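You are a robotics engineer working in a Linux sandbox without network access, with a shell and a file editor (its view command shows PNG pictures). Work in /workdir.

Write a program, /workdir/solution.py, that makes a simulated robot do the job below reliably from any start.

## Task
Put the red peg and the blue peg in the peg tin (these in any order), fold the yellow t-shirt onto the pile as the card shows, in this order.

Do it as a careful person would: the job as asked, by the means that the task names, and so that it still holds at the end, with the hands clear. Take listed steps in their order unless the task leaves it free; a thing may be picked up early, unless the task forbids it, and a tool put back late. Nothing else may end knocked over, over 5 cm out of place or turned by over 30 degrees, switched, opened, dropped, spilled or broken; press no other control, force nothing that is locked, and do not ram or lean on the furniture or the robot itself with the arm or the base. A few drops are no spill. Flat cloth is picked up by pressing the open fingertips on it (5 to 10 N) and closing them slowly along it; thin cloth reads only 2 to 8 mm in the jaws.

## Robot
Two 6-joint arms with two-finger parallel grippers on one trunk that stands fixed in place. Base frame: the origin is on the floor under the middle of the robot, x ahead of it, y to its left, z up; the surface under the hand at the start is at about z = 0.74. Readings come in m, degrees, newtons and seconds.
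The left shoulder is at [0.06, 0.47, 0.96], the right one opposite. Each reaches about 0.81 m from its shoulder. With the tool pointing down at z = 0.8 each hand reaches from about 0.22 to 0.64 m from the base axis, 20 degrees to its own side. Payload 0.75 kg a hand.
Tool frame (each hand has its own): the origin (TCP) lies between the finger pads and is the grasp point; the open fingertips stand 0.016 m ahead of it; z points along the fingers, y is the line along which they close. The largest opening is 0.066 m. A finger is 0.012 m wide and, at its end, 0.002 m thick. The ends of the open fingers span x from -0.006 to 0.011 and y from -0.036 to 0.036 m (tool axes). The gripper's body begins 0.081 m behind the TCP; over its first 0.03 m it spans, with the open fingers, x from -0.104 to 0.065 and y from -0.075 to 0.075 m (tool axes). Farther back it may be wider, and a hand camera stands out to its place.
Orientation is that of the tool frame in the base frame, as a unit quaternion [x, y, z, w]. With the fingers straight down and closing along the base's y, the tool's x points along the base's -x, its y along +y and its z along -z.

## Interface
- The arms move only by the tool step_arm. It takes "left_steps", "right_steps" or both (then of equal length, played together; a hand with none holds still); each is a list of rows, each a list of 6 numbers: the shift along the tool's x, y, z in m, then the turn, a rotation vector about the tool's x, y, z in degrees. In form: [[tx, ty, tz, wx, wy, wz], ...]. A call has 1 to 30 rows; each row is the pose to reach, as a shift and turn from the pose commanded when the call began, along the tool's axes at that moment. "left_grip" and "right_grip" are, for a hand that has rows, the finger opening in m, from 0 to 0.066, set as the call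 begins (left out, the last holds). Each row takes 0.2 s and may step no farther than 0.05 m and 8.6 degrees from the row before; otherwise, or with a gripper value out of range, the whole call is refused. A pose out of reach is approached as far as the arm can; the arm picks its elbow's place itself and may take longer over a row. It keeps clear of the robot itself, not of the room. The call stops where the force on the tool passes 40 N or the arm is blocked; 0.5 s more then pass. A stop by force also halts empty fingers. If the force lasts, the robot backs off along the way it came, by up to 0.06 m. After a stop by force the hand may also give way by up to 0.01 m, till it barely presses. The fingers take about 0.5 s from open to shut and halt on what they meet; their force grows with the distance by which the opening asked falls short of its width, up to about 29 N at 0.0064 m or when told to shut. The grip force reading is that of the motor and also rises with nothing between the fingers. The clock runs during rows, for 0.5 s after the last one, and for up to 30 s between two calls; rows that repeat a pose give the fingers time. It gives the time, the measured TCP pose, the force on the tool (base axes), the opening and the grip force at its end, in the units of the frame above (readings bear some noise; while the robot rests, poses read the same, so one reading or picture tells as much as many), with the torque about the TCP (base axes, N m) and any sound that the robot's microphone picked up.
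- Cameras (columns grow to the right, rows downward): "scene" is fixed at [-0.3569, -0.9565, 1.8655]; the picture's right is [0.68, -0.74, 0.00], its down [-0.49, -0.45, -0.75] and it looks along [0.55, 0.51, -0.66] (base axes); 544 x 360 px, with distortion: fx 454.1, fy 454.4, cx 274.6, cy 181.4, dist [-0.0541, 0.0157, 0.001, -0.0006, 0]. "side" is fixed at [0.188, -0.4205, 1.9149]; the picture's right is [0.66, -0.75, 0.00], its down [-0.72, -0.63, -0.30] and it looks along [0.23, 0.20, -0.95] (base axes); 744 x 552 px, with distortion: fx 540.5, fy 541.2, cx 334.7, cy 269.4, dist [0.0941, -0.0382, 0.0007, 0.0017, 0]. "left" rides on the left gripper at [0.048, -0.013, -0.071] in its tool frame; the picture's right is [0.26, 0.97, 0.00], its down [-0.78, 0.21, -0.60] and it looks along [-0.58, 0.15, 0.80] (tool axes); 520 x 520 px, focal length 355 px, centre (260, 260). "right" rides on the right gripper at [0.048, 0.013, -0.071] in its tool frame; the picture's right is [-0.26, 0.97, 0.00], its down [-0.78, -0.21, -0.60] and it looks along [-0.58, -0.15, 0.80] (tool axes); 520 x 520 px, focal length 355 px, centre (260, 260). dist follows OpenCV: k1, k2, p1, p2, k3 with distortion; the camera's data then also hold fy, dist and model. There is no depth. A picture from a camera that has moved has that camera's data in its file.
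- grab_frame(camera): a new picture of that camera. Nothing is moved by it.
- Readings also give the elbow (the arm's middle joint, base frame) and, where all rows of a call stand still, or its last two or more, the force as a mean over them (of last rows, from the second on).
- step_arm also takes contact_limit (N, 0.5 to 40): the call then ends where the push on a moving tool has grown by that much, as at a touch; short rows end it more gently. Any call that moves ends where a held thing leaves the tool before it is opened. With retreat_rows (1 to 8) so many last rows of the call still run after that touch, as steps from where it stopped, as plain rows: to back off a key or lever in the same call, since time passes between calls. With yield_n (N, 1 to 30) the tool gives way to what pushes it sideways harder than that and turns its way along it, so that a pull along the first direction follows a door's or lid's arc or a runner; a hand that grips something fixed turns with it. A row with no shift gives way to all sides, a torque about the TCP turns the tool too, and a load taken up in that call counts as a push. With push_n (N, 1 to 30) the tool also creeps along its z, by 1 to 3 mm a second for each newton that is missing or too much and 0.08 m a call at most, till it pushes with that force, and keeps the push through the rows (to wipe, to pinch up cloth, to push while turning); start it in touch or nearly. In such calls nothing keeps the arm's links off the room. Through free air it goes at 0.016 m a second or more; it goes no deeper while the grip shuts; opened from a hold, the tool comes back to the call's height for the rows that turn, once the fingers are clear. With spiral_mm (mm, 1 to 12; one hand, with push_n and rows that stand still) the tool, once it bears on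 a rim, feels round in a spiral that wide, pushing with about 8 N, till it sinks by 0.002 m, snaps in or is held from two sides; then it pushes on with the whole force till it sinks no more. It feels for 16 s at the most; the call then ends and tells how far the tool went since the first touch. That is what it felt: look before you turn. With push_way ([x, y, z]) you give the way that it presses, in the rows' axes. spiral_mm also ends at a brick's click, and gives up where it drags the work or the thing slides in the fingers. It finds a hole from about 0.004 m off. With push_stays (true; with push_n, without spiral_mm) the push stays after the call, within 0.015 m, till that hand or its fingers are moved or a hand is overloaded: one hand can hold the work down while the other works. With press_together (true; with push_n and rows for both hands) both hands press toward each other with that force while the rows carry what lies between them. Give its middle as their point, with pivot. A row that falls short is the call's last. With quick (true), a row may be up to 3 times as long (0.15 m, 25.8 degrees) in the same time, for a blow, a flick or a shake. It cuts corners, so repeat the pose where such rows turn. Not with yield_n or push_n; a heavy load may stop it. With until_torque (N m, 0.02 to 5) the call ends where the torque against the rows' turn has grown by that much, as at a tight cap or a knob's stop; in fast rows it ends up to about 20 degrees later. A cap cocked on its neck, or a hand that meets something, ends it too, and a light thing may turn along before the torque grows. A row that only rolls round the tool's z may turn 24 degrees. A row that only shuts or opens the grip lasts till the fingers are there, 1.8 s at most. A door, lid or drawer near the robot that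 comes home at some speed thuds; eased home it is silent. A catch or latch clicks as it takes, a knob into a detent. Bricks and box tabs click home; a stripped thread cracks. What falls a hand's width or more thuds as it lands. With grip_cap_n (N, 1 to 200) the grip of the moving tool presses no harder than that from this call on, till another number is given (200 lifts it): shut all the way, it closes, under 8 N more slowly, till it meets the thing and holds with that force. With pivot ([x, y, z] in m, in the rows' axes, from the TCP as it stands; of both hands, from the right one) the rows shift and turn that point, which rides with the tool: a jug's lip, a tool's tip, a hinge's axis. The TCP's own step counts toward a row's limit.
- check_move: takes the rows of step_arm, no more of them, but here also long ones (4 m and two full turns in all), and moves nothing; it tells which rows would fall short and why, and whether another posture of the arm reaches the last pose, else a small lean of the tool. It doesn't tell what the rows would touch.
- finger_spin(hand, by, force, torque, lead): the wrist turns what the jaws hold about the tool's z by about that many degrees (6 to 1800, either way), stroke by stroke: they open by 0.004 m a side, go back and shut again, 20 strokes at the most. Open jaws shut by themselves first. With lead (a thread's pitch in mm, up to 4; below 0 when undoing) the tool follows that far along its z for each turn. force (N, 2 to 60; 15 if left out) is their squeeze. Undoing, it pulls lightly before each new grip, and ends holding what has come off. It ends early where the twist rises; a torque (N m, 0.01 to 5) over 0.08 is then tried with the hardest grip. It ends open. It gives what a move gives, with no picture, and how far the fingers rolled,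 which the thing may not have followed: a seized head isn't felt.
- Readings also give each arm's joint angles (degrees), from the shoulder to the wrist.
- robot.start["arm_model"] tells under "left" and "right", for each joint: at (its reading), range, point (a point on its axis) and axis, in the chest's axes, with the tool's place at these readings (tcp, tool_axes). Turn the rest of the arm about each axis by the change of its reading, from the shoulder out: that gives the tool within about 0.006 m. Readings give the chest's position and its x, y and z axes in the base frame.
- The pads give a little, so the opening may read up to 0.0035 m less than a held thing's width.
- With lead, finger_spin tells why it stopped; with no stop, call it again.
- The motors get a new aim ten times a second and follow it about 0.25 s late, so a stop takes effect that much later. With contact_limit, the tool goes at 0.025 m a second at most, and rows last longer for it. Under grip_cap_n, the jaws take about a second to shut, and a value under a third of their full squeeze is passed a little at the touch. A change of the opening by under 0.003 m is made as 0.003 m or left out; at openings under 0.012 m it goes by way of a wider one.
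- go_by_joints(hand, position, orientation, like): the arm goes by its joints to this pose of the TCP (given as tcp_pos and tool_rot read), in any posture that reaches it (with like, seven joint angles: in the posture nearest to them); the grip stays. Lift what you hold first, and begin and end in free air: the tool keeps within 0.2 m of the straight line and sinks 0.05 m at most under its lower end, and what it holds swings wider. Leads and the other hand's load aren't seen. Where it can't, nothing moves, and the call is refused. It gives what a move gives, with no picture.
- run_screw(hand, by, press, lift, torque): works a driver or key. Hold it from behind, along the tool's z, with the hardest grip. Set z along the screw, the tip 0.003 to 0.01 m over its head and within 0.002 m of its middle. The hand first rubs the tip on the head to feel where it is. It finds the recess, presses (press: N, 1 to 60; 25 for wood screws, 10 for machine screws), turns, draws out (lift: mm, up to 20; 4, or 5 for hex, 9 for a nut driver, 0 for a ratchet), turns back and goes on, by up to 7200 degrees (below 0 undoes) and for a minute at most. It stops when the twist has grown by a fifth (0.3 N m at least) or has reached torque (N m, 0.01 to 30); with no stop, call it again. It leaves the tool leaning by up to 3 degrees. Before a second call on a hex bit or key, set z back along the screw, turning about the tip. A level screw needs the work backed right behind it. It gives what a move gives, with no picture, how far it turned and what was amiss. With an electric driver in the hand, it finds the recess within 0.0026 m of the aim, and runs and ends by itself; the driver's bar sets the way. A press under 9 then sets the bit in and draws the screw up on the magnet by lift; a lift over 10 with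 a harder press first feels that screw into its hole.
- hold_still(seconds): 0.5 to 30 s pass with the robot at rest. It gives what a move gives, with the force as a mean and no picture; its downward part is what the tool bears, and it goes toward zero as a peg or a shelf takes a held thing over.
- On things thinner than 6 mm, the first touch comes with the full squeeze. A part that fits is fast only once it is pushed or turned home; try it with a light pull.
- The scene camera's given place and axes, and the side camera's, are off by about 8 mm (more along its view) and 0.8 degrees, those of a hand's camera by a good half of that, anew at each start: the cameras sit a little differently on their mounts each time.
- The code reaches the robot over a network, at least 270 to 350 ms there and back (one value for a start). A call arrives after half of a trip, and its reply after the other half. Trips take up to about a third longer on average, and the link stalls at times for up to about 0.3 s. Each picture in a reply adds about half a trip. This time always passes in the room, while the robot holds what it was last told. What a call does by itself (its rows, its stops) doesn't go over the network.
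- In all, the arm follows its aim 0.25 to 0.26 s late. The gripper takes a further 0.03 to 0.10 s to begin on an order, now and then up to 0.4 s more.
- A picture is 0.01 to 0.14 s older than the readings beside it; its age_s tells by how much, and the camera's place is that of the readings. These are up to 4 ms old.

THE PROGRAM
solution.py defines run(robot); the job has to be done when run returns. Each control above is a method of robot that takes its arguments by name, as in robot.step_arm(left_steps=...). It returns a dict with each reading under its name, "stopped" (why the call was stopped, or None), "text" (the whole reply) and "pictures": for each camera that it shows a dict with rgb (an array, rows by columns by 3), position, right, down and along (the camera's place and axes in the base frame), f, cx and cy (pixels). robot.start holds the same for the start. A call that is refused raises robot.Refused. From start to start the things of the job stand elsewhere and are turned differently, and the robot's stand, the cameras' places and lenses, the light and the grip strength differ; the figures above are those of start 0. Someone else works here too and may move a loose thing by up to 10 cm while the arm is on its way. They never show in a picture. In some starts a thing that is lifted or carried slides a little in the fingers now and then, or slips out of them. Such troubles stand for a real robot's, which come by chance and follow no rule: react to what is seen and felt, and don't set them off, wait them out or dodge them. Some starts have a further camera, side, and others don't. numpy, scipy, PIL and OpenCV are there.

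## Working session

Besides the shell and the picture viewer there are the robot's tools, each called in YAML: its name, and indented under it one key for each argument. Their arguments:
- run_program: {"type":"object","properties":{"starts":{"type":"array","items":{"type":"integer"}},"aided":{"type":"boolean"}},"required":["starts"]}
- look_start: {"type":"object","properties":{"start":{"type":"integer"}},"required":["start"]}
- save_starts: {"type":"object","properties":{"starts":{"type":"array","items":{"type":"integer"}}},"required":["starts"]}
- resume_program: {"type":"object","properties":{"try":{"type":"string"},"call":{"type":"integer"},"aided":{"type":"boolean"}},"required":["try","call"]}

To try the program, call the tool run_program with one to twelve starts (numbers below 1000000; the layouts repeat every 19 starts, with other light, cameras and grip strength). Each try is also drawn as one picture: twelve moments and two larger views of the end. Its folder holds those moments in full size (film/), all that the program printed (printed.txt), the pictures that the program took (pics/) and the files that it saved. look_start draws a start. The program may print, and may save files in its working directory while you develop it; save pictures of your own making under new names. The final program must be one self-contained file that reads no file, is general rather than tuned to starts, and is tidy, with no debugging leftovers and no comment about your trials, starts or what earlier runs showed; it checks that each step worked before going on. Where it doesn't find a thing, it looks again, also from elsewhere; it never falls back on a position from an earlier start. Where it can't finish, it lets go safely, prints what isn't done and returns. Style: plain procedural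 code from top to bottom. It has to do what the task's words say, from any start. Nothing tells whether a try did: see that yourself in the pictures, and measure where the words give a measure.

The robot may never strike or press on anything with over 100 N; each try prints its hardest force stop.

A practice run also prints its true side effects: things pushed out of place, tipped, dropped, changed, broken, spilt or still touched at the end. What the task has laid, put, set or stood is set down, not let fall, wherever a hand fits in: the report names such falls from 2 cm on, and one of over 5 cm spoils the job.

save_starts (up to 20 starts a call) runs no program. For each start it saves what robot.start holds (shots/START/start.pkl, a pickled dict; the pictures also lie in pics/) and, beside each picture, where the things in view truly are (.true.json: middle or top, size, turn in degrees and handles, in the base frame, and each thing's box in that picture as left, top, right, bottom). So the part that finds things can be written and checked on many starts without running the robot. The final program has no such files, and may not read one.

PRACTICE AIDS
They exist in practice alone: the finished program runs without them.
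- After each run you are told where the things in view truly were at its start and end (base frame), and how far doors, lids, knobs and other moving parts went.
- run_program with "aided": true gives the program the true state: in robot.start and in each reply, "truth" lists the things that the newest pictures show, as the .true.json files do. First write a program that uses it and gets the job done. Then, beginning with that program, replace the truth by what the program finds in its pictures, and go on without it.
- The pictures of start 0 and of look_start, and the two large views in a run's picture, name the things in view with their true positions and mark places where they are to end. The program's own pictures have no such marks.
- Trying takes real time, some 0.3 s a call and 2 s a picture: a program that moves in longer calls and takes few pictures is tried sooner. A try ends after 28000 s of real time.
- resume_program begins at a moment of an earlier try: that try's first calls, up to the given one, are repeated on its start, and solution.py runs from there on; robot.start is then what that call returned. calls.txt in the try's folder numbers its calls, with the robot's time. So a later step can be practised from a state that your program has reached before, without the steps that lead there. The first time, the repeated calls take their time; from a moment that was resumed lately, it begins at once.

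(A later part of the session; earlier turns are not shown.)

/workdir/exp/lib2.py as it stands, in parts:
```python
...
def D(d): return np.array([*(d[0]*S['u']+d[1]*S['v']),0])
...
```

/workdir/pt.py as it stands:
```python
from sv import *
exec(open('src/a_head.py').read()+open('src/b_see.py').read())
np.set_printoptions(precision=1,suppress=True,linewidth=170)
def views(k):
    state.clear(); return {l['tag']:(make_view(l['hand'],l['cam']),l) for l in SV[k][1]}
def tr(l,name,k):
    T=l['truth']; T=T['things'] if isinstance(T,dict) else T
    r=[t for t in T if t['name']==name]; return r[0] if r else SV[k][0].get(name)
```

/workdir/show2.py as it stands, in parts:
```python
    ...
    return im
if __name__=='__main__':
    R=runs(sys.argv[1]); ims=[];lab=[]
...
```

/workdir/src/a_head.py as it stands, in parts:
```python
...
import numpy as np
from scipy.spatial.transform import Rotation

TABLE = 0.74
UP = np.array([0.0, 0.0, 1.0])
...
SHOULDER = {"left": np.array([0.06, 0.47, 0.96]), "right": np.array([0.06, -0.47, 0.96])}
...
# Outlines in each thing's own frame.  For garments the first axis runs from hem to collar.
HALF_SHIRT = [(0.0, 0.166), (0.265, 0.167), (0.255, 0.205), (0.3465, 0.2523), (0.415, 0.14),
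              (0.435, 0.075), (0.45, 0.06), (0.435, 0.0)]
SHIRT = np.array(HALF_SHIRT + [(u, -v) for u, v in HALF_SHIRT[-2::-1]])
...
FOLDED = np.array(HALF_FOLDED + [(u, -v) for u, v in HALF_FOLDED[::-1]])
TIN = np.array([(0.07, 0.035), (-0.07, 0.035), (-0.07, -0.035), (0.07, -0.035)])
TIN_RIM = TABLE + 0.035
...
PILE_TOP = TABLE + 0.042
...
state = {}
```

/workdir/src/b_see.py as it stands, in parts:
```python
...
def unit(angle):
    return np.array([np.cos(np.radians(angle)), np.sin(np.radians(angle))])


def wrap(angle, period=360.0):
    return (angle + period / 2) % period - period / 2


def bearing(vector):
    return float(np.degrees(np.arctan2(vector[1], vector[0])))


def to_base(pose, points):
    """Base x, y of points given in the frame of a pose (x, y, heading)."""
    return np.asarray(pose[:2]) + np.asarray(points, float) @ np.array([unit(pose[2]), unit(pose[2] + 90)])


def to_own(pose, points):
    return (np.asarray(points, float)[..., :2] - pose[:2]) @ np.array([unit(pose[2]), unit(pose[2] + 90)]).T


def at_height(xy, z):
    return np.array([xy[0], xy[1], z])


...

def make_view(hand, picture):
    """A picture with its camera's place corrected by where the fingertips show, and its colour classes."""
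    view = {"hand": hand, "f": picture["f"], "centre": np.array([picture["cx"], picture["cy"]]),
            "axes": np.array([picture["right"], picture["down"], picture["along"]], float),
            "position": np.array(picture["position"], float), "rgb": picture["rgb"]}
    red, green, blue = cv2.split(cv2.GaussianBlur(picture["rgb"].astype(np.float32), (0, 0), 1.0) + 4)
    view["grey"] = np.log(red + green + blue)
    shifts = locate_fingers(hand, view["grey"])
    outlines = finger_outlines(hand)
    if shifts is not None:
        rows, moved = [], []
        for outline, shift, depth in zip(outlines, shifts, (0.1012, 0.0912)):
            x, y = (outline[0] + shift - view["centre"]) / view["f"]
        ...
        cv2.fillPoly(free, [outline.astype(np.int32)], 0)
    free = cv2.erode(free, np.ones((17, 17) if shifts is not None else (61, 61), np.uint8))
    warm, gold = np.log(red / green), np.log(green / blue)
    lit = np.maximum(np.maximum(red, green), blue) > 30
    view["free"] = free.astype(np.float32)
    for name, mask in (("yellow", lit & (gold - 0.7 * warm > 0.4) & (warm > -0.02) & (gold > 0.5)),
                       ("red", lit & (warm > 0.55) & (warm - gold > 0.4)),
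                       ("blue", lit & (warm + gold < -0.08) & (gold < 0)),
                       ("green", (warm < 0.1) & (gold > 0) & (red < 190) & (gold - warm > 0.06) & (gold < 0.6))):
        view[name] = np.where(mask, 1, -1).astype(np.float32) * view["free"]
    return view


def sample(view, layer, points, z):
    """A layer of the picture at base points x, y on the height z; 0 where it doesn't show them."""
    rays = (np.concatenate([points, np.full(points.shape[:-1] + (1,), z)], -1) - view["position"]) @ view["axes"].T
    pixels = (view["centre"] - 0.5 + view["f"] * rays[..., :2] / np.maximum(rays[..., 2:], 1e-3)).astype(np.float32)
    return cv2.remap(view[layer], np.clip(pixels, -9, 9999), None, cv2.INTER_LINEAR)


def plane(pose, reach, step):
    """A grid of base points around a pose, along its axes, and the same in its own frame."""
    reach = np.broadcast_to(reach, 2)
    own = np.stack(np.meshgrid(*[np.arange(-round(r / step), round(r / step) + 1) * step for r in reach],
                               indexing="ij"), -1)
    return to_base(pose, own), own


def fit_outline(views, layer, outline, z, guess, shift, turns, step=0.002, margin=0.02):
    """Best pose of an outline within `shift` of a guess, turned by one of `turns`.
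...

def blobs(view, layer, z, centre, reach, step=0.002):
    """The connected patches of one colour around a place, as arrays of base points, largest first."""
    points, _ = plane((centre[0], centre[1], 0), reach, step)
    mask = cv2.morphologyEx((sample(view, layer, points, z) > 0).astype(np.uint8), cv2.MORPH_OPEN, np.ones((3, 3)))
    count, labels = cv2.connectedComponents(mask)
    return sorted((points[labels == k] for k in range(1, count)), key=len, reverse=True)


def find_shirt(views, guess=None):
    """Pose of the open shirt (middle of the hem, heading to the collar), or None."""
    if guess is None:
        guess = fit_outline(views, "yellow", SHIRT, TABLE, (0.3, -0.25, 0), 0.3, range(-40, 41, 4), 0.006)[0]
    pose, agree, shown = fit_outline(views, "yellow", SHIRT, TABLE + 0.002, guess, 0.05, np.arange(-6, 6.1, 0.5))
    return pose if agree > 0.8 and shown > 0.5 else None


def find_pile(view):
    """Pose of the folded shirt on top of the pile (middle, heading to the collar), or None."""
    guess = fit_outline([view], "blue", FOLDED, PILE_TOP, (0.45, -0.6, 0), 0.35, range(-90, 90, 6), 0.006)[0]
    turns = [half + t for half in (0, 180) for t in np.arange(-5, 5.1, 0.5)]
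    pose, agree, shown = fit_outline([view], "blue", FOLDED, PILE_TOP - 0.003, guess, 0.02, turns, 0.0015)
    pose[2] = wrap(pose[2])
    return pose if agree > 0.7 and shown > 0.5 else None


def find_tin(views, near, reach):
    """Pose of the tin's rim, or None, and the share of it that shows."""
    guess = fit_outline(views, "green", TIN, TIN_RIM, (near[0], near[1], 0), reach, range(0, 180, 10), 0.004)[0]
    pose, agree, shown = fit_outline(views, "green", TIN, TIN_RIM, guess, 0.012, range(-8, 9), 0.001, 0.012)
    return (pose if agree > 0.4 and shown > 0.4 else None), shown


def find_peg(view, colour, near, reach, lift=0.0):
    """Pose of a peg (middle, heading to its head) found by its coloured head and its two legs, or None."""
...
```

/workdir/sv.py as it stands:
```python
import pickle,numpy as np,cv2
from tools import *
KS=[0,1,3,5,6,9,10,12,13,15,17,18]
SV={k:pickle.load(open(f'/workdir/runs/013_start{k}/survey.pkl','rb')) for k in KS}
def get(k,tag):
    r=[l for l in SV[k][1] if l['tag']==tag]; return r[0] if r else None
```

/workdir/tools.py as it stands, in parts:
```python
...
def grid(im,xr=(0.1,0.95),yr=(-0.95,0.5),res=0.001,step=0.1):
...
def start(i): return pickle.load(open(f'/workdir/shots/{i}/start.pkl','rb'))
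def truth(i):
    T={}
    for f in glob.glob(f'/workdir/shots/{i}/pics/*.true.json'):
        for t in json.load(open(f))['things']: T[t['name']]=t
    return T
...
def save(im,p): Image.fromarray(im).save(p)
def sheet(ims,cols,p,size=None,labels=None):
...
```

```bash
cd /workdir; cat > t2.py <<'E'
from pt import *
import time
def err(p,c,yaw,per=360): return None if p is None else np.array([*((p[:2]-np.array(c[:2]))*1000),wrap(p[2]-yaw,per)]).round(0).astype(int).tolist()
for k in KS:
    V=views(k); T=SV[k][0]; t0=time.time()
    c=np.array(T['yellow t-shirt']['own_corners']); o=(c[0]+c[1])[:2]/2; yw=bearing(c[1]-c[0])-90
    print(k,'shirt',[err(find_shirt([V[t][0]]),o,yw) for t in ('shirt0','shirt1','L2')],end=' ')
    print('slv',[err(fit_outline([V[t][0]],'yellow',SHIRT,TABLE+.002,(*o,yw),0.04,[0])[0],o,yw) for t in ('sleeveR','sleeveL') if t in V],end=' ')
    t=tr(V['pile2'][1],'folded blue t-shirt',k)
    print('pile',[err(find_pile(V[g][0]),t['centre'],t['yaw']+90) for g in ('pile0','pile1','pile2','pile3')],round(time.time()-t0,1))
for k in KS:
    V=views(k); T=SV[k][0]; t0=time.time()
    t=T['peg tin']; print(k,'tin',[(err(r[0],t['centre'],t['yaw'],180),round(r[1],2)) for r in [find_tin([V[g][0]],(0.42,0.12),0.3) for g in ('L1','L2','tin')]])
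    for col in ('red','blue'):
        o=[]
        for g in ('L1','L2',col+' peg'):
            if g not in V: continue
            t=tr(V[g][1],col+' peg',k); state['dbg']=None
            p=find_peg(V[g][0],col,(0.42,0.12),(0.25,0.35)); o.append((err(p,t['centre'],t['yaw']),state['dbg'] and np.round(state['dbg'],1).tolist()))
        print('   ',col,o)
E
python3 t2.py
```

```text
0 shirt [[19, 4, -1], [15, 0, 0], None] slv [[-1, -12, 0], [-3, 14, 0]] pile [[16, -17, 2], [11, -20, 2], [-4, -20, 4], [5, -18, 2]] 2.3
1 shirt [[-44, 18, -3], [-52, 12, -3], [21, -8, -1]] slv [[-5, -10, 0]] pile [[5, 30, -6], [5, 30, -6], [-11, 17, -3], [-10, 26, -4]] 2.1
3 shirt [[15, 23, 1], [18, 19, 0], [-40, -8, -2]] slv [[1, -12, 0], [3, 22, 0]] pile [[21, -7, 2], [22, -8, 3], [6, 0, 1], [19, -4, 2]] 2.1
5 shirt [[23, 20, 0], [22, 10, 1], [4, -29, 5]] slv [[3, -12, 0], [-1, 18, 0]] pile [[19, -15, 4], [22, -13, 4], [3, -4, 0], [8, -7, 10]] 2.2
6 shirt [[-6, 15, 2], [-6, 13, 1], [7, -4, -1]] slv [[-1, -10, 0], [-3, 12, 0]] pile [[5, 15, -5], [4, 14, 4], [5, 1, 2], [6, 8, 8]] 2.0
9 shirt [[19, 0, 5], [10, -8, 5], [-12, 26, -2]] slv [[-4, -8, 0], [1, 14, 0]] pile [[4, 11, 6], [10, 5, 6], [-3, 8, 4], [4, 3, 12]] 2.0
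10 shirt [[6, -9, 1], [8, -9, 1], [-12, -6, -2]] slv [[-3, -10, 0], [1, 10, 0]] pile [[-11, 7, -178], [-13, 5, -176], [-9, 5, 2], [-5, -8, -176]] 2.0
12 shirt [[-20, 2, -5], [-12, 6, -4], [15, -18, 3]] slv [[-1, -12, 0], [-6, 2, 0]] pile [[2, 4, -2], [2, 5, -1], [0, 7, -10], [8, 11, -4]] 1.9
13 shirt [[0, -4, -4], [2, -2, -4], [7, -33, 1]] slv [[-1, -12, 0], [-2, 8, 0]] pile [[-11, -20, -1], [-10, -20, 0], [-5, -18, -3], [6, -12, -2]] 1.8
15 shirt [[-58, -5, 2], [-47, -13, 3], [-13, -14, 0]] slv [[-10, -9, 0], [-13, -17, 0]] pile [None, None, None, None] 1.8
17 shirt [[22, -40, -2], [16, -30, -4], [12, -6, 6]] slv [[-5, -14, 0], [-7, 14, 0]] pile [[-25, -29, 178], [-27, -30, 180], [-8, -38, -3], [0, -28, 0]] 1.8
18 shirt [[20, -56, 4], [10, -49, 1], None] slv [[-5, -10, 0], [4, 8, 0]] pile [[-22, -20, 4], [-22, -20, 4], [-17, -19, 2], [-19, -11, -171]] 1.7
0 tin [(None, np.float32(0.27)), ([-22, -12, -3], np.float32(0.98)), ([-14, -6, -2], np.float32(0.92))]
    red [([-21, -17, -4], [2.5, 521.0]), ([-9, -10, -6], [2.0, 519.0]), ([-3, 1, 0], [3.7, 577.0])]
    blue [([-50, 30, -172], [0.0, 622.0]), ([-22, -4, -2], [2.6, 494.0]), ([-7, 1, -3], [3.9, 535.0])]
1 tin [([12, 0, 0], np.float32(0.98)), ([2, -9, 0], np.float32(0.73)), ([7, 0, 0], np.float32(0.94))]
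    red [([14, -1, -1], [2.5, 459.0]), ([9, -63, 165], [0.0, 567.0]), ([2, -2, -1], [4.9, 503.0])]
    blue [([13, 1, -1], [2.3, 451.0]), ([11, -7, 1], [2.1, 428.0]), ([5, -3, 0], [2.8, 519.0])]
3 tin [([-16, -17, 0], np.float32(0.75)), ([-21, -11, 0], np.float32(0.7)), ([-7, -5, 0], np.float32(0.93))]
    red [(None, None), ([-15, -6, -2], [2.7, 514.0]), ([-2, -1, 0], [3.6, 542.0])]
    blue [(None, None), ([-14, -8, -3], [2.6, 440.0]), ([-4, -2, -1], [4.8, 521.0])]
5 tin [(None, np.float32(0.38)), ([-13, -8, 3], np.float32(0.98)), ([-5, -8, 2], np.float32(0.98))]
    red [([-6, -19, 3], [2.5, 517.0]), (None, None), ([0, -3, 6], [4.9, 571.0])]
    blue [(None, None), ([-2, -1, -18], [0.6, 254.0]), (None, None)]
6 tin [([4, 1, 0], np.float32(0.87)), ([1, -3, 3], np.float32(0.79)), ([1, -1, 0], np.float32(0.97))]
    red [([6, 3, -2], [2.7, 418.0]), ([5, -2, -2], [2.7, 533.0]), ([1, -2, -3], [4.9, 517.0])]
    blue [([6, 0, 0], [2.9, 468.0]), ([5, -3, -1], [3.0, 516.0]), ([1, -3, -3], [4.8, 511.0])]
9 tin [([-3, 13, 0], np.float32(0.66)), ([-3, 10, 5], np.float32(0.78)), ([-1, 7, -1], np.float32(0.96))]
    red [(None, None), ([4, 9, 0], [2.3, 552.0]), ([3, 2, 0], [4.0, 541.0])]
    blue [([2, 11, -2], [2.3, 465.0]), ([5, 10, 0], [2.5, 531.0]), ([0, 2, 0], [3.4, 493.0])]
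10 tin [([-4, -7, 0], np.float32(0.98)), ([-7, -9, -5], np.float32(0.87)), ([-1, -5, -1], np.float32(0.94))]
    red [([-1, -6, 1], [2.6, 514.0]), ([-14, -71, -172], [0.0, 270.0]), ([2, -5, -2], [4.1, 507.0])]
    blue [(None, None), ([-1, -6, -1], [2.7, 512.0]), ([0, -9, -1], [4.0, 526.0])]
12 tin [([6, -5, 1], np.float32(0.8)), ([-1, -8, 2], np.float32(0.97)), ([0, -6, 1], np.float32(0.96))]
    red [([22, 51, -165], [0.0, 544.0]), ([1, -5, 3], [2.4, 599.0]), ([-22, -12, 12], [3.8, 461.0])]
    blue [(None, None), (None, None)]
13 tin [([3, -15, -1], np.float32(0.7)), ([2, -23, 1], np.float32(0.84)), ([2, -10, -2], np.float32(0.97))]
    red [([-49, -11, -167], [0.1, 485.0]), ([7, -19, -4], [1.5, 462.0]), ([2, -7, -1], [2.7, 500.0])]
    blue [(None, None), ([1, -21, -2], [1.5, 423.0]), ([1, -8, -7], [3.4, 492.0])]
15 tin [([-5, -11, 2], np.float32(0.98)), ([-19, -13, 0], np.float32(0.93)), ([-3, -8, 3], np.float32(0.95))]
    red [([-1, -17, 1], [2.3, 632.0]), ([-9, -11, 1], [2.9, 512.0]), ([-3, -6, 3], [5.3, 543.0])]
    blue [([-6, -15, 2], [2.3, 585.0]), (None, None), ([1, -3, 3], [5.3, 554.0])]
17 tin [([2, 13, 7], np.float32(0.98)), ([-27, 13, 3], np.float32(0.7)), ([-4, 0, 7], np.float32(0.96))]
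    red [(None, None), ([-11, -1, 5], [2.2, 450.0]), ([-5, -4, 9], [4.8, 512.0])]
    blue [([5, 1, 8], [1.8, 457.0]), ([-20, 3, 5], [2.1, 470.0]), ([-4, -4, 8], [4.0, 533.0])]
18 tin [([-10, 33, 0], np.float32(0.98)), (None, np.float32(0.39)), ([-4, 17, -1], np.float32(0.99))]
    red [([-4, 32, 1], [2.5, 547.0]), ([6, 42, 3], [2.4, 718.0]), ([-1, 9, -2], [3.1, 563.0])]
    blue [([-6, 32, 1], [3.4, 424.0]), ([4, 37, 2], [3.3, 332.0]), ([2, 12, 4], [4.5, 520.0])]
```

```bash
cd /workdir; cat >> pt.py <<'E'
def top(view,pose,reach,z,step=0.001,outl=(),layer=None):
    pts,own=plane(pose,reach,step); im=sample(view,'rgb',pts,z).copy()
    if layer:
        m=(sample(view,layer,pts,z)>0).astype(np.uint8); cs,_=cv2.findContours(m,cv2.RETR_LIST,cv2.CHAIN_APPROX_NONE); cv2.drawContours(im,cs,-1,(255,0,255),1)
    for o,c in outl:
        q=(to_own(np.array(pose),o)-own[0,0])/step; cv2.polylines(im,[np.round(q[:,::-1]*16).astype(np.int32)],True,c,1,cv2.LINE_AA,shift=4)
    return np.ascontiguousarray(im[::-1,::-1])
E
cat > t3.py <<'E'
from pt import *
ims=[];lab=[]
for k in (0,6,13,15):
    V=views(k); T=SV[k][0]
    c=np.array(T['yellow t-shirt']['own_corners']); o=(c[0]+c[1])[:2]/2; P=np.array([*o,bearing(c[1]-c[0])-90])
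    for t,sg in (('sleeveR',-1),('sleeveL',1)):
        ims.append(top(V[t][0],(*to_base(P,(0.33,0.21*sg)),P[2]),0.12,TABLE+.002,0.0007,[(to_base(P,SHIRT),(0,255,0))],'yellow')); lab.append(f'{k} {t}')
    for g in ('pile2','pile3'):
        t=tr(V[g][1],'folded blue t-shirt',k); Q=np.array([*t['centre'][:2],t['yaw']+90]); f=find_pile(V[g][0])
        ims.append(top(V[g][0],Q,0.171,PILE_TOP-.003,0.001,[(to_base(Q,FOLDED),(0,255,0))]+([(to_base(f,FOLDED),(255,0,0))] if f is not None else []),'blue')); lab.append(f'{k} {g}')
sheet(ims,4,'v/a.png',None,lab)
E
python3 t3.py
```

```text
(no output)
```

View /workdir/v/a.png

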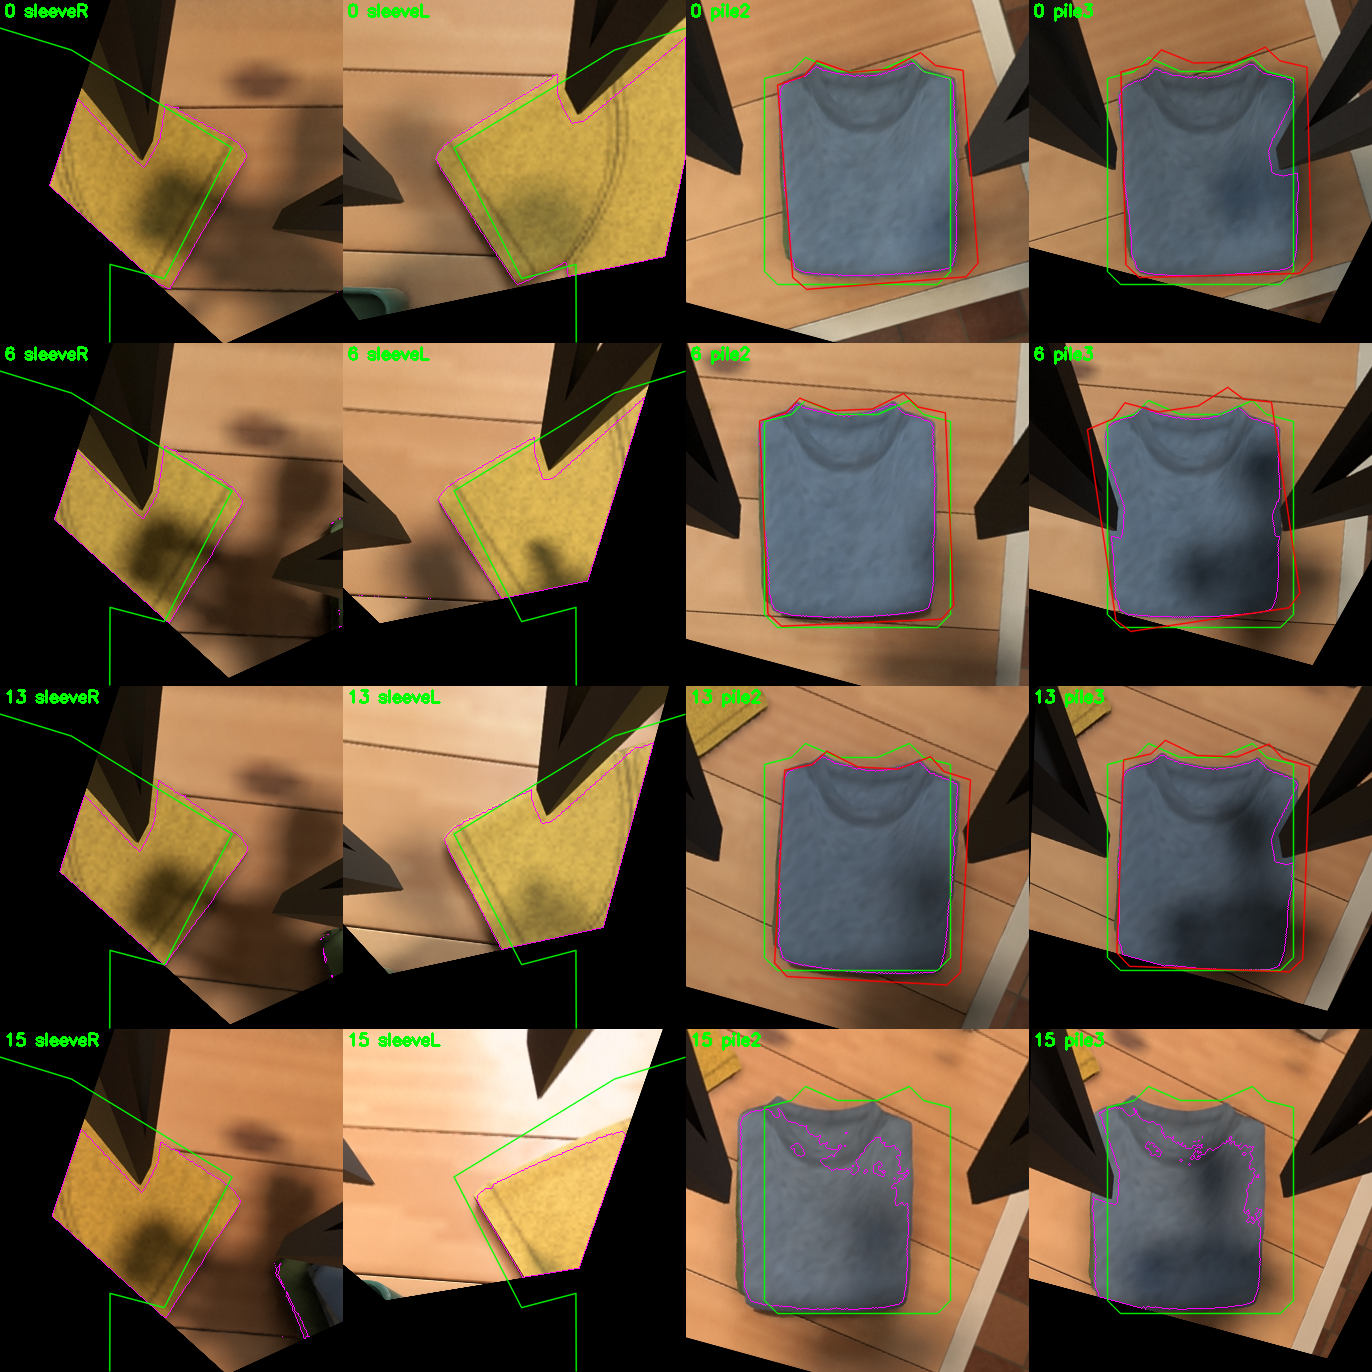

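```bash
cd /workdir; python3 - <<'E'
s=open('src/a_head.py').read()
a=s.index('HALF_SHIRT'); b=s.index('TIN = ')
s=s[:a]+'''HALF_SHIRT = [(0.0, 0.168), (0.262, 0.168), (0.249, 0.21), (0.342, 0.262), (0.415, 0.14),
              (0.435, 0.075), (0.45, 0.06), (0.435, 0.0)]
SHIRT = np.array(HALF_SHIRT + [(u, -v) for u, v in HALF_SHIRT[-2::-1]])
HALF_FOLDED = [(-0.108, 0.0), (-0.105, 0.075), (-0.093, 0.085), (0.0, 0.089), (0.093, 0.089), (0.098, 0.064),
               (0.11, 0.052), (0.098, 0.02)]
FOLDED = np.array(HALF_FOLDED + [(u, -v) for u, v in HALF_FOLDED[:0:-1]])
'''+s[b:]
open('src/a_head.py','w').write(s)
s=open('src/b_see.py').read()
s=s.replace('''                       ("green",''','''                       ("cool", lit & (warm + gold < 0.15)),
                       ("green",''').replace('[view], "blue", FOLDED, PILE_TOP,','[view], "cool", FOLDED, PILE_TOP,').replace('[view], "blue", FOLDED, PILE_TOP - 0.003','[view], "cool", FOLDED, PILE_TOP - 0.008')
open('src/b_see.py','w').write(s)
E
cat > t4.py <<'E'
from pt import *
from scipy.optimize import least_squares, minimize
def turned(v,l,w):
    # rotate the view about the TCP by w (tool axes, deg)
    Rw=Rotation.from_rotvec(l['R']@np.radians(w)).as_matrix(); u=dict(v); u['position']=l['p']+Rw@(v['position']-l['p']); u['axes']=v['axes']@Rw.T; return u
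def edgepts(poly,step=0.004):
    P=[];N=[]
    for a,b in zip(poly,np.roll(poly,-1,0)):
        n=max(1,int(np.linalg.norm(b-a)/step)); d=(b-a)/np.linalg.norm(b-a)
        for s in (np.arange(n)+.5)/n: P.append(a+(b-a)*s); N.append([d[1],-d[0]])
    return np.array(P),np.array(N)
def solve(v,l,layer,poly,z,pose):
    P=to_base(pose,edgepts(poly)[0]); m=(v[layer]>0).astype(np.uint8); v=dict(v)
    v['sd']=(cv2.distanceTransform(m,cv2.DIST_L2,5)-cv2.distanceTransform(1-m,cv2.DIST_L2,5)).astype(np.float32); v['ok']=cv2.erode(v['free'],np.ones((9,9)),borderValue=0)
    def res(w):
        u=turned(v,l,w); return (sample(u,'sd',P[None],z)*(sample(u,'ok',P[None],z)>.99))[0]
    best=None
    for w0 in [(a,b,0) for a in (-5,0,5) for b in (-5,0,5)]:
        r=least_squares(res,np.array(w0)+.01,loss='cauchy',f_scale=3,diff_step=None,x_scale=1,jac=lambda w:np.stack([(res(w+d*.15)-res(w-d*.15))/.3 for d in np.eye(3)],1))
        n=(res(r.x)!=0).sum(); sc=np.sum(np.maximum(0,4-np.abs(res(r.x)))*(res(r.x)!=0))
        if best is None or sc>best[0]: best=(sc,r.x,np.median(np.abs(res(r.x)[res(r.x)!=0])))
    return best[1],best[2]
if __name__=='__main__':
  for k in KS:
    V=views(k); T=SV[k][0]
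    c=np.array(T['yellow t-shirt']['own_corners']); o=(c[0]+c[1])[:2]/2; P=np.array([*o,bearing(c[1]-c[0])-90])
    out=[solve(*V[g],'yellow',SHIRT,TABLE+.002,P) for g in ('shirt0','shirt1')]
    t=tr(V['pile2'][1],'folded blue t-shirt',k); Q=np.array([*t['centre'][:2],t['yaw']+90])
    out+=[solve(*V[g],'cool',FOLDED,PILE_TOP-.008,Q) for g in ('pile0','pile1','pile2','pile3')]
    print(k,*[f'{w}{e:.1f}' for w,e in out])
E
python3 t4.py; python3 t2.py | head -12
```

```text
0 [-0.1  1.7  1.2]1.3 [-0.1  1.9  0.1]1.9 [-1.2  1.6  0.9]1.9 [-2.4  0.8  1.3]0.9 [-3.3  0.   1.1]0.9 [-4.  -0.1  1.7]1.5
1 [ 3.5 -3.7 -2.3]1.1 [ 2.  -4.4 -2.5]1.1 [ 5.2 -1.5 -1. ]1.0 [ 5.4 -1.3 -1.2]1.1 [ 5.6 -2.2 -1.6]1.2 [ 6.5 -2.2 -3.2]1.2
3 [1.9 2.3 1. ]1.4 [1.5 2.3 1.9]1.8 [-1.3  2.5  1.1]1.2 [-1.5  2.4  1.4]1.2 [-2.7  1.4  1.4]1.3 [-2.2  1.7  1.1]2.4
5 [1.5 2.7 1.1]1.7 [1.1 2.9 1.3]2.2 [-1.4  2.4  2.2]1.1 [-1.4  2.4  2.2]1.2 [-3.   0.4  1.4]1.0 [-3.2  0.5  2. ]1.6
6 [ 1.9 -0.3  1.4]1.2 [ 1.8 -0.3  2. ]1.3 [1.1 0.2 1.8]1.1 [1.1 0.2 1.8]1.1 [0.9 0.7 1.8]1.1 [1.1 0.6 1.8]1.2
9 [-1.1  1.2  4.3]2.1 [-1.1  0.6  5.6]2.0 [-1.  -0.9  5.6]1.1 [-1.7 -0.2  5.3]1.3 [-0.8 -0.4  5. ]1.3 [-0.8 -0.4  5.1]1.0
10 [-1.3  0.5  0.9]2.0 [-1.3  0.5  2. ]1.7 [-1.5 -0.7  2.1]1.1 [-1.5 -0.8  2. ]1.1 [-1.1 -1.2  2.4]0.9 [-1.2 -1.3  3. ]1.1
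12 [ 0.7 -1.1 -4.7]1.8 [ 0.9 -1.2 -3.8]1.4 [ 1.6 -0.7 -3. ]1.1 [ 1.7 -0.7 -3.2]1.0 [ 2.2  0.2 -3.6]1.1 [ 2.4  0.2 -3.6]1.3
13 [-0.7  0.5 -4.6]1.7 [-0.5  0.1 -3.7]1.5 [-1.4 -0.7 -3.6]1.1 [-1.3 -0.6 -3.8]1.1 [-0.3 -1.1 -3.9]1.1 [-0.5 -1.2 -3.4]1.2
15 [ 1.  -4.7  1.6]1.1 [ 0.2 -4.6  0.6]1.2 [ 4.8 -3.1  2.3]1.0 [ 5.  -3.2  2.2]1.1 [ 5.9 -1.1  2. ]1.1 [ 6.3 -1.3  1.5]1.1
17 [-5.   1.5 -4.5]2.2 [-4.9  0.9 -2.3]2.5 [-6.  -1.6 -4.3]1.1 [-5.8 -1.7 -4.4]1.1 [-5.3 -3.4 -3.5]1.1 [-6.1 -3.5 -2.1]1.2
18 [-7.4 -0.2  0.6]3.6 [-7.  -1.5  4.7]2.7 [-4.9 -3.2  1.3]0.9 [-4.9 -3.2  1.4]0.9 [-1.1 -4.4  1.4]1.1 [-1.7 -4.6  2.4]1.5
0 shirt [[19, 4, 0], [15, 0, 0], None] slv [[2, -2, 0], [2, 6, 0]] pile [[9, -8, 2], [5, -14, 2], [-1, -14, 2], [-1, -11, 2]] 2.0
1 shirt [[-44, 18, -2], [-52, 10, -2], [21, -10, 0]] slv [[-2, -2, 0]] pile [[8, 26, -3], [7, 27, -2], [-10, 25, -4], [-6, 18, -4]] 2.0
3 shirt [[17, 27, -1], [18, 21, 0], [-38, -10, -2]] slv [[6, -2, 0], [9, 13, 0]] pile [[16, -6, 2], [15, -5, 2], [13, -4, 2], [9, -2, 2]] 1.9
5 shirt [[23, 18, 0], [21, 12, 1], [2, -25, 3]] slv [[6, -2, 0], [3, 10, 0]] pile [[18, -9, 2], [18, -7, 2], [8, -10, 2], [6, -8, 3]] 1.9
6 shirt [[-8, 19, -1], [-6, 15, 1], [9, -5, -1]] slv [[2, 0, 0], [2, 2, 0]] pile [[5, 12, 0], [5, 12, 1], [4, 9, 1], [3, 7, 0]] 1.8
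9 shirt [[19, 2, 4], [10, -8, 5], [-10, 22, -2]] slv [[0, 0, 0], [6, 4, 0]] pile [[8, 17, 6], [13, 11, 6], [1, 8, 5], [1, 4, 6]] 1.8
10 shirt [[6, -9, 1], [9, -11, 1], [-9, -8, -1]] slv [[0, 0, 0], [6, 2, 0]] pile [[-5, -1, 2], [-5, 1, 2], [-5, -1, 2], [-2, -1, 3]] 1.8
12 shirt [[-16, 0, -5], [-12, 4, -3], [13, -15, 1]] slv [[2, -2, 0], [-2, -4, 0]] pile [[-6, 8, -4], [-6, 8, -4], [-1, 2, -4], [0, 4, -4]] 1.8
13 shirt [[2, -2, -5], [2, -4, -4], [5, -31, 0]] slv [[2, -4, 0], [2, 0, 0]] pile [[-12, -14, -3], [-12, -14, -3], [-4, -12, -4], [-2, -8, -3]] 1.8
15 shirt [[-58, -5, 2], [-47, -11, 3], [-11, -14, 0]] slv [[-6, 2, 0], [-9, -27, 0]] pile [[-9, 34, 0], [-9, 34, 0], [-17, 28, -2], [-12, 21, -1]] 1.8
17 shirt [[22, -40, -3], [16, -30, -4], [14, -8, 7]] slv [[-2, -6, 0], [-2, 4, 0]] pile [[-19, -35, -2], [-19, -35, -2], [-10, -35, 0], [-6, -25, 2]] 1.8
18 shirt [[22, -51, 3], [10, -49, 1], None] slv [[-2, -2, 0], [8, 0, 0]] pile [[-22, -13, 4], [-21, -12, 4], [-19, -13, 2], [-12, -10, 4]] 1.9
```

```bash
cd /workdir; cat > t5.py <<'E'
from t4 import *
A=[]
for k in KS:
    V=views(k); T=SV[k][0]
    c=np.array(T['yellow t-shirt']['own_corners']); o=(c[0]+c[1])[:2]/2; P=np.array([*o,bearing(c[1]-c[0])-90])
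    t=tr(V['pile2'][1],'folded blue t-shirt',k); Q=np.array([*t['centre'][:2],t['yaw']+90]); out=[]
    for g in ('shirt0','shirt1','pile0','pile1','pile2','pile3'):
        v,l=V[g]; w,e=solve(v,l,*(('yellow',SHIRT,TABLE+.002,P) if g[0]=='s' else ('cool',FOLDED,PILE_TOP-.008,Q)))
        ep=np.array([*unit(l['q'][0]+90),0]); z=l['R'][:,2]; es=np.cross(ep,z)
        out.append(np.linalg.solve(np.array([ep,es,z]).T,l['R']@w))
    print(k,*out); A.append(out)
A=np.array(A); D=A-A.mean(1,keepdims=True); print(D.mean(0)); print(D.std(0)); print(A.mean((0,1)),A.mean(1).std(0))
np.save('v/err.npy',A)
E
python3 t5.py
```

```text
0 [ 1.5 -0.8  1.1] [ 1.7 -0.7 -0.1] [ 1.7 -1.   0.9] [ 1.1 -2.2  1.4] [ 1.1 -3.1  1.2] [ 1.3 -3.8  1.8]
1 [-2.   4.7 -2.2] [-2.2  4.3 -2.3] [-2.1  5.  -1.1] [-2.   5.2 -1.3] [-2.2  5.6 -1.5] [-2.3  6.4 -3.2]
3 [2.9 0.8 0.8] [2.7 0.6 1.7] [ 2.6 -1.   1.2] [ 2.5 -1.2  1.5] [ 2.9 -1.1  2. ] [ 2.8 -0.5  1.7]
5 [3.1 0.2 0.9] [3.1 0.3 1. ] [ 2.6 -1.1  2.3] [ 2.6 -1.1  2.2] [ 2.6 -1.8  2.1] [ 2.8 -1.8  2.7]
6 [0.5 1.9 1.4] [0.3 1.8 2. ] [0.  1.1 1.8] [0.  1.2 1.8] [0.2 1.2 1.8] [0.1 1.2 1.8]
9 [ 0.7 -1.4  4.2] [ 0.4 -1.2  5.5] [-0.8 -1.1  5.5] [ 0.  -1.7  5.3] [ 0.1 -0.8  5. ] [ 0.1 -0.9  5.2]
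10 [-0.1 -1.4  0.9] [-0.3 -1.4  2. ] [-0.6 -1.6  2.1] [-0.6 -1.6  2. ] [-0.6 -1.6  2.3] [-0.7 -1.7  2.9]
12 [-0.7  1.1 -4.7] [-1.   1.2 -3.8] [-0.9  1.5 -3. ] [-0.8  1.7 -3.2] [-0.9  2.1 -3.7] [-1.   2.3 -3.8]
13 [ 0.2 -0.8 -4.6] [-0.  -0.5 -3.7] [-0.6 -1.5 -3.6] [-0.5 -1.3 -3.8] [-0.6 -1.  -4. ] [-0.6 -1.2 -3.5]
15 [-3.9  2.8  1.9] [-3.9  2.6  1.1] [-3.6  4.5  2.2] [-3.7  4.6  2.1] [-3.9  4.6  1.4] [-4.3  4.8  0.8]
17 [-0.7 -5.2 -4.5] [-1.1 -4.8 -2.3] [-0.9 -6.1 -4.4] [-1.  -5.9 -4.4] [-0.7 -6.3 -3.6] [-0.4 -7.1 -2.2]
18 [-3.2 -6.6  0.8] [-3.6 -6.2  4.8] [-2.6 -5.2  1.2] [-2.6 -5.2  1.4] [-2.4 -4.1  0.9] [-2.1 -4.6  1.9]
[[ 0.2  0.1 -0.6]
 [ 0.   0.2  0.2]
 [-0.1 -0.   0.1]
 [-0.1 -0.1  0.1]
 [-0.  -0.   0. ]
 [-0.  -0.1  0.2]]
[[0.3 0.8 0.4]
 [0.3 0.9 1. ]
 [0.3 0.4 0.5]
 [0.2 0.3 0.4]
 [0.2 0.7 0.4]
 [0.3 0.9 0.7]]
[-0.3 -0.5  0.3] [1.9 3.1 2.7]
```

```bash
cd /workdir; python3 - <<'E'
s=open('src/a_head.py').read()
s=s.replace("from scipy.spatial.transform import Rotation","from scipy.optimize import least_squares\nfrom scipy.spatial.transform import Rotation")
open('src/a_head.py','w').write(s)
s=open('src/b_see.py').read()
s=s.replace('''def make_view(hand, picture):
    """A picture with its camera's place corrected by where the fingertips show, and its colour classes."""
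    view = {"hand": hand, "f"''','''def wrist_error(hand, position, orientation):
    """The turn from the tool's orientation as it is read to the true one."""
    along = orientation[:, 2]
    across = at_height(unit(bearing(position - 0.2 * along - SHOULDER[hand]) + 90), 0)
    turn = np.radians(state.get(hand + "_error", np.zeros(3))) @ np.array([across, np.cross(across, along), along])
    return Rotation.from_rotvec(turn).as_matrix()


def make_view(hand, picture, position, orientation):
    """A picture with its camera's place corrected by where the fingertips show, and its colour classes."""
    view = {"hand": hand, "tool": (position, orientation), "f"''')
s=s.replace('''    rays = (np.concatenate([points, np.full(points.shape[:-1] + (1,), z)], -1) - view["position"]) @ view["axes"].T
''','''    tcp, turn = view["tool"][0], wrist_error(view["hand"], *view["tool"])
    points = np.concatenate([points, np.full(points.shape[:-1] + (1,), z)], -1)
    rays = ((points - tcp) @ turn + tcp - view["position"]) @ view["axes"].T
''')
s=s.replace('''def blobs(''','''def calibrate(views, layer, outline, z):
    """Finds the wrist's error (pitch, side, roll) that makes several views agree on one outline.

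    `views` pairs each view with the pose that the outline seems to have in it.  Gives the common pose.
    """
    hand = views[0][0]["hand"]
    edge = np.concatenate([np.linspace(a, b, int(np.linalg.norm(b - a) / 0.004) + 2)[:-1]
                           for a, b in zip(outline, np.roll(outline, -1, 0))])
    for view, _ in views:
        mask = (view[layer] > 0).astype(np.uint8)
        view["distance"] = cv2.distanceTransform(mask, cv2.DIST_L2, 5) - cv2.distanceTransform(1 - mask, cv2.DIST_L2, 5)
        view["clear"] = cv2.erode(view["free"], np.ones((9, 9)), borderValue=0)

    def misfit(values):
        state[hand + "_error"] = values[:3]
        points = to_base(values[3:] * [0.01, 0.01, 1], edge)[None]
        return np.concatenate([sample(v, "distance", points, z)[0] * (sample(v, "clear", points, z)[0] > 0.99)
                               * min(1.0, (v["position"][2] - z) / 0.4) for v, _ in views] + [0.3 * values[:3]])

    def slopes(values):
        return np.stack([misfit(values + 0.1 * d) - misfit(values - 0.1 * d) for d in np.eye(6)], 1) / 0.2

    (high, far), (low, near) = views[0], views[1]
    lean = np.degrees(np.cross(UP, at_height(far[:2] - near[:2], 0)) / (high["tool"][0][2] - low["tool"][0][2]))
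    azimuth = bearing(high["tool"][0] - SHOULDER[hand])
    values = np.array([lean[:2] @ unit(azimuth + 90), -lean[:2] @ unit(azimuth), 0, *(near * [100, 100, 1])])
    for scale in (8, 2):
        values = least_squares(misfit, values, slopes, loss="cauchy", f_scale=scale, max_nfev=40).x
    state['dbg'] = np.percentile(np.abs(misfit(values))[misfit(values)!=0],[50,90])
    state[hand + "_error"] = values[:3]
    return values[3:] * [0.01, 0.01, 1]


def blobs(''')
open('src/b_see.py','w').write(s)
s=open('pt.py').read().replace("make_view(l['hand'],l['cam'])","make_view(l['hand'],l['cam'],l['p'],l['R'])"); open('pt.py','w').write(s)
E
cat > t6.py <<'E'
from pt import *
import time
A=np.load('v/err.npy')
def err(p,c,yaw,per=360): return None if p is None else np.array([*((p[:2]-np.array(c[:2]))*1000),wrap(p[2]-yaw,per)]).round(0).astype(int).tolist()
for i,k in enumerate(KS):
    V=views(k); T=SV[k][0]; t0=time.time()
    c=np.array(T['yellow t-shirt']['own_corners']); o=(c[0]+c[1])[:2]/2; yw=bearing(c[1]-c[0])-90
    far=find_shirt([V['shirt0'][0]]); near=fit_outline([V['sleeveR'][0]],'yellow',SHIRT,TABLE+.002,far,0.08,[0])[0]
    P=calibrate([(V['shirt0'][0],far),(V['sleeveR'][0],near)]+[(V[g][0],None) for g in ('sleeveL',) if g in V and k!=15],'yellow',SHIRT,TABLE+.002)
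    t=tr(V['pile2'][1],'folded blue t-shirt',k)
    print(k,A[i].mean(0),state['right_error'],state['dbg'],err(P,o,yw),'pile',[err(find_pile(V[g][0]),t['centre'],t['yaw']+90) for g in ('pile1','pile2','pile3')],round(time.time()-t0,1))
for i,k in enumerate(KS):
    V=views(k); T=SV[k][0]; t=T['peg tin']
    g=max(('L1','L2'),key=lambda g:find_tin([V[g][0]],(0.42,0.12),0.3)[1])
    far=find_tin([V[g][0]],(0.42,0.12),0.3)[0]; near=find_tin([V['tin'][0]],far,0.1)[0]
    P=calibrate([(V[g][0],far),(V['tin'][0],near)],'green',TIN,TIN_RIM)
    print(k,state['left_error'],state['dbg'],err(P,t['centre'],t['yaw'],180),[err(find_peg(V[col+' peg'][0],col,(0.42,0.12),(0.25,0.35)),tr(V[col+' peg'][1],col+' peg',k)['centre'],tr(V[col+' peg'][1],col+' peg',k)['yaw']) for col in ('red','blue') if col+' peg' in V])
E
python3 t6.py
```

```text
0 [ 1.4 -2.   1.1] [ 1.6 -0.9  1. ] [1.1 3.3] [-1, 1, 0] pile [[-4, -6, 1], [-7, -7, 1], [-6, -7, 2]] 1.5
1 [-2.1  5.2 -1.9] [-2.7  4.6 -0.8] [0.9 1.9] [10, 6, -2] pile [[6, 0, 0], [3, 4, -1], [3, 4, -3]] 1.3
3 [ 2.7 -0.4  1.5] [2.4 0.8 1. ] [1.1 2.9] [4, 3, 0] pile [[-1, -7, 2], [-1, -7, 2], [1, -4, 1]] 1.4
5 [ 2.8 -0.9  1.9] [3.5 0.4 0.5] [1.4 2.9] [-2, -3, 1] pile [[-2, -4, 2], [-9, -2, 2], [-5, -2, 2]] 1.4
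6 [0.2 1.4 1.8] [0.4 2.2 1.4] [0.9 1.7] [3, -2, 0] pile [[-3, -1, 1], [-2, -2, 0], [-2, -2, 1]] 1.3
9 [ 0.1 -1.2  5.1] [ 0.4 -0.2  4. ] [1.1 3.2] [9, -6, 0] pile [[0, -2, 2], [-3, 1, 2], [-1, 0, 2]] 1.4
10 [-0.5 -1.5  2. ] [-1.3 -1.7  2. ] [1.1 2.8] [7, 8, -1] pile [[4, -1, 0], [4, 1, 0], [4, 0, 1]] 1.4
12 [-0.9  1.6 -3.7] [-1.   2.  -4.8] [1.2 2.5] [7, -5, 0] pile [[5, -1, 2], [1, 2, 1], [1, 2, 1]] 1.5
13 [-0.4 -1.  -3.9] [-0.3 -0.2 -4.6] [1.5 2.4] [6, 0, 0] pile [[0, -2, 1], [-2, -2, 1], [-1, -1, 1]] 1.5
15 [-3.9  4.   1.6] [-4.3  3.   2. ] [1.1 1.9] [5, 3, -1] pile [[6, 6, 0], [4, 7, -2], [1, 5, -2]] 1.5
17 [-0.8 -5.9 -3.5] [-2.1 -5.7 -3.1] [1.2 2.6] [8, 13, -2] pile [[6, -7, -1], [7, -5, 0], [6, -4, 2]] 1.5
18 [-2.8 -5.3  1.8] [-3.8 -4.9  0.5] [1.1 5.5] [16, -5, 0] pile [[8, -2, 0], [9, 2, 0], [6, 1, 1]] 1.5
0 [ 0.4 -3.4 -1.7] [0.8 2.3] [-6, 2, -2] [[0, 5, 3], [-2, 4, 1]]
1 [1.8 0.3 1.5] [1.  2.2] [2, 0, -2] [[0, -1, -3], [2, -1, -1]]
3 [ 0.1 -0.6 -4. ] [0.6 1.4] [-4, -1, 3] [[-2, 0, 4], [-4, -1, 3]]
5 [-1.3 -2.  -1.1] [0.7 1.9] [2, -6, 4] [[3, -3, 7], None]
6 [0.2 0.8 0.6] [0.8 1.8] [-1, -4, 0] [[0, -3, -3], [0, -4, -3]]
9 [0.8 0.2 2.8] [1.  6.3] [-5, 3, -4] [[2, 3, -3], [0, 3, -5]]
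10 [-1.2  1.9 -2.9] [0.8 2.3] [0, -9, 3] [[3, -9, 0], [1, -12, 0]]
12 [-0.1 -1.9 -1.6] [0.7 1.6] [7, -1, 2] [[-22, -9, 9]]
13 [ 0.9 -0.3 -3. ] [1.1 3.4] [3, -7, 0] [[2, -6, 2], [1, -8, -3]]
15 [-0.4  0.2 -2. ] [0.7 2. ] [-1, -8, 4] [[-3, -7, 5], [1, -3, 6]]
17 [-0.7  3.5  2.8] [0.7 1.9] [-9, -12, 6] [[-8, -7, 6], [-6, -7, 7]]
18 [-3.6  2.7  2. ] [0.7 2. ] [-1, 2, 0] [[1, 4, -2], [2, 5, 1]]
```

```bash
cd /workdir
python3 - <<'E'
exec(open('/workdir/pt.py').read())
np.set_printoptions(precision=3)
s=start(0); m=s['arm_model']['right']
print({k:v for k,v in m.items() if k!='joints'} if isinstance(m,dict) else '')
for j in (m['joints'] if 'joints' in m else m): print(j)
print([j['range'] for j in s['arm_model']['left']['joints']])
for k in range(19):
    T=truth(k); c=np.array(T['yellow t-shirt']['own_corners']); o=(c[0]+c[1])[:2]/2; P=np.array([*o,bearing(c[1]-c[0])-90])
    cd=T.get('folding card'); b=T.get('folded blue t-shirt')
    print(k,o,'card',cd and (cd['centre'],cd['size'],cd['yaw'],cd['tilt']),'pile',b and (b['centre'][:2],b['yaw']+90), 'tin',T['peg tin']['centre'][:2],T['peg tin']['yaw'])
E
```

```text
{'at': [40.7, 7.18, 0.0, 81.79, -0.1, 91.8, 40.47], 'range': [[-175.0, 175.0], [-104.0, 70.0], [0.0, 0.0], [2.0, 178.0], [-175.0, 175.0], [-105.0, 126.0], [-175.0, 175.0]], 'point': [[0.06, -0.47, -0.0481], [0.06, -0.47, 0.0], [0.06, -0.47, 0.0], [0.1332, -0.407, 0.2902], [0.2848, -0.2766, 0.2938], [0.3606, -0.2114, 0.2956], [0.3597, -0.2125, 0.1908]], 'axis': [[0.0, 0.0, 1.0], [-0.6521, 0.7581, 0.0], [0.0, 0.0, 0.0], [-0.6521, 0.7581, 0.0], [0.758, 0.652, 0.0179], [-0.6521, 0.7581, -0.0017], [-0.0092, -0.0101, -0.9999]], 'slides': [False, False, False, False, False, False, False], 'tcp': [0.3589, -0.2134, 0.0958], 'tool_axes': [[-1.0, -0.0032, 0.0084], [-0.0032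, 0.9999, -0.0101], [-0.0084, -0.0101, -0.9999]]}
at
range
point
axis
slides
tcp
tool_axesTraceback (most recent call last):
  File "<stdin>", line 6, in <module>
KeyError: 'joints'
```

```bash
cd /workdir; python3 - <<'E'
exec(open('/workdir/pt.py').read())
np.set_printoptions(precision=3)
for k in range(19):
    T=truth(k); c=np.array(T['yellow t-shirt']['own_corners']); o=(c[0]+c[1])[:2]/2; P=np.array([*o,bearing(c[1]-c[0])-90])
    cd=T.get('folding card'); b=T.get('folded blue t-shirt')
    print(k,o,'card',cd and (cd['centre'][:2],cd['size'],cd['yaw'],cd['tilt']),'pile',b and (b['centre'][:2],b['yaw']+90), 'tin',T['peg tin']['centre'][:2],T['peg tin']['yaw'])
ims=[]
for k in (0,5,1,18):
    V=views(k); T=SV[k][0]
    far=find_shirt([V['shirt0'][0]]); near=fit_outline([V['sleeveR'][0]],'yellow',SHIRT,TABLE+.002,far,0.08,[0])[0]
    P=calibrate([(V['shirt0'][0],far),(V['sleeveR'][0],near)],'yellow',SHIRT,TABLE+.002)
    a=top(V['shirt0'][0],(0.5,-0.4,0),(0.4,0.55),TABLE,0.0016); b=top(V['pile1'][0],(0.5,-0.4,0),(0.4,0.55),TABLE,0.0016)
    pts,_=plane((0.5,-0.4,0),(0.4,0.55),0.0016); m=sample(V['shirt0'][0],'free',pts,TABLE)[::-1,::-1]<.99; a[m]=b[m]
    ims.append(grid(a,(0.1,0.9),(-0.95,0.15),0.0016))
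sheet(ims,2,'v/a.png',None,[0,5,1,18])
E
```

```text
0 [ 0.2   -0.292] card None pile None tin [0.395, 0.07] -90.0
1 [ 0.25  -0.142] card None pile None tin [0.445, 0.22] -90.0
2 [ 0.25  -0.242] card None pile None tin [0.445, 0.12] -90.0
3 [ 0.3   -0.292] card None pile None tin [0.495, 0.07] -90.0
4 [ 0.25  -0.242] card None pile None tin [0.418, 0.176] -157.0
5 [ 0.2   -0.342] card None pile None tin [0.395, 0.02] -90.0
6 [ 0.3   -0.292] card None pile None tin [0.455, 0.08] 83.0
7 [ 0.25  -0.241] card None pile None tin [0.445, 0.12] -90.0
8 [ 0.25  -0.242] card None pile None tin [0.352, 0.241] -9.0
9 [ 0.3   -0.342] card None pile None tin [0.495, 0.02] -90.0
10 [ 0.25  -0.192] card None pile None tin [0.445, 0.17] -90.0
11 [ 0.25  -0.292] card None pile None tin [0.445, 0.07] -90.0
12 [ 0.25  -0.342] card ([0.816, -0.509], [0.42, 0.193, 0.265], -87.0, 0) pile ([0.366, -0.677], 3.0) tin [0.326, 0.114] -177.0
13 [ 0.25  -0.292] card None pile None tin [0.445, 0.07] -90.0
14 [ 0.25  -0.242] card None pile None tin [0.445, 0.12] -90.0
15 [ 0.25  -0.192] card None pile None tin [0.445, 0.17] -90.0
16 [ 0.25  -0.241] card None pile None tin [0.346, 0.244] -176.0
17 [ 0.3   -0.242] card None pile None tin [0.495, 0.12] -90.0
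18 [ 0.35  -0.291] card None pile None tin [0.545, 0.07] -90.0
```

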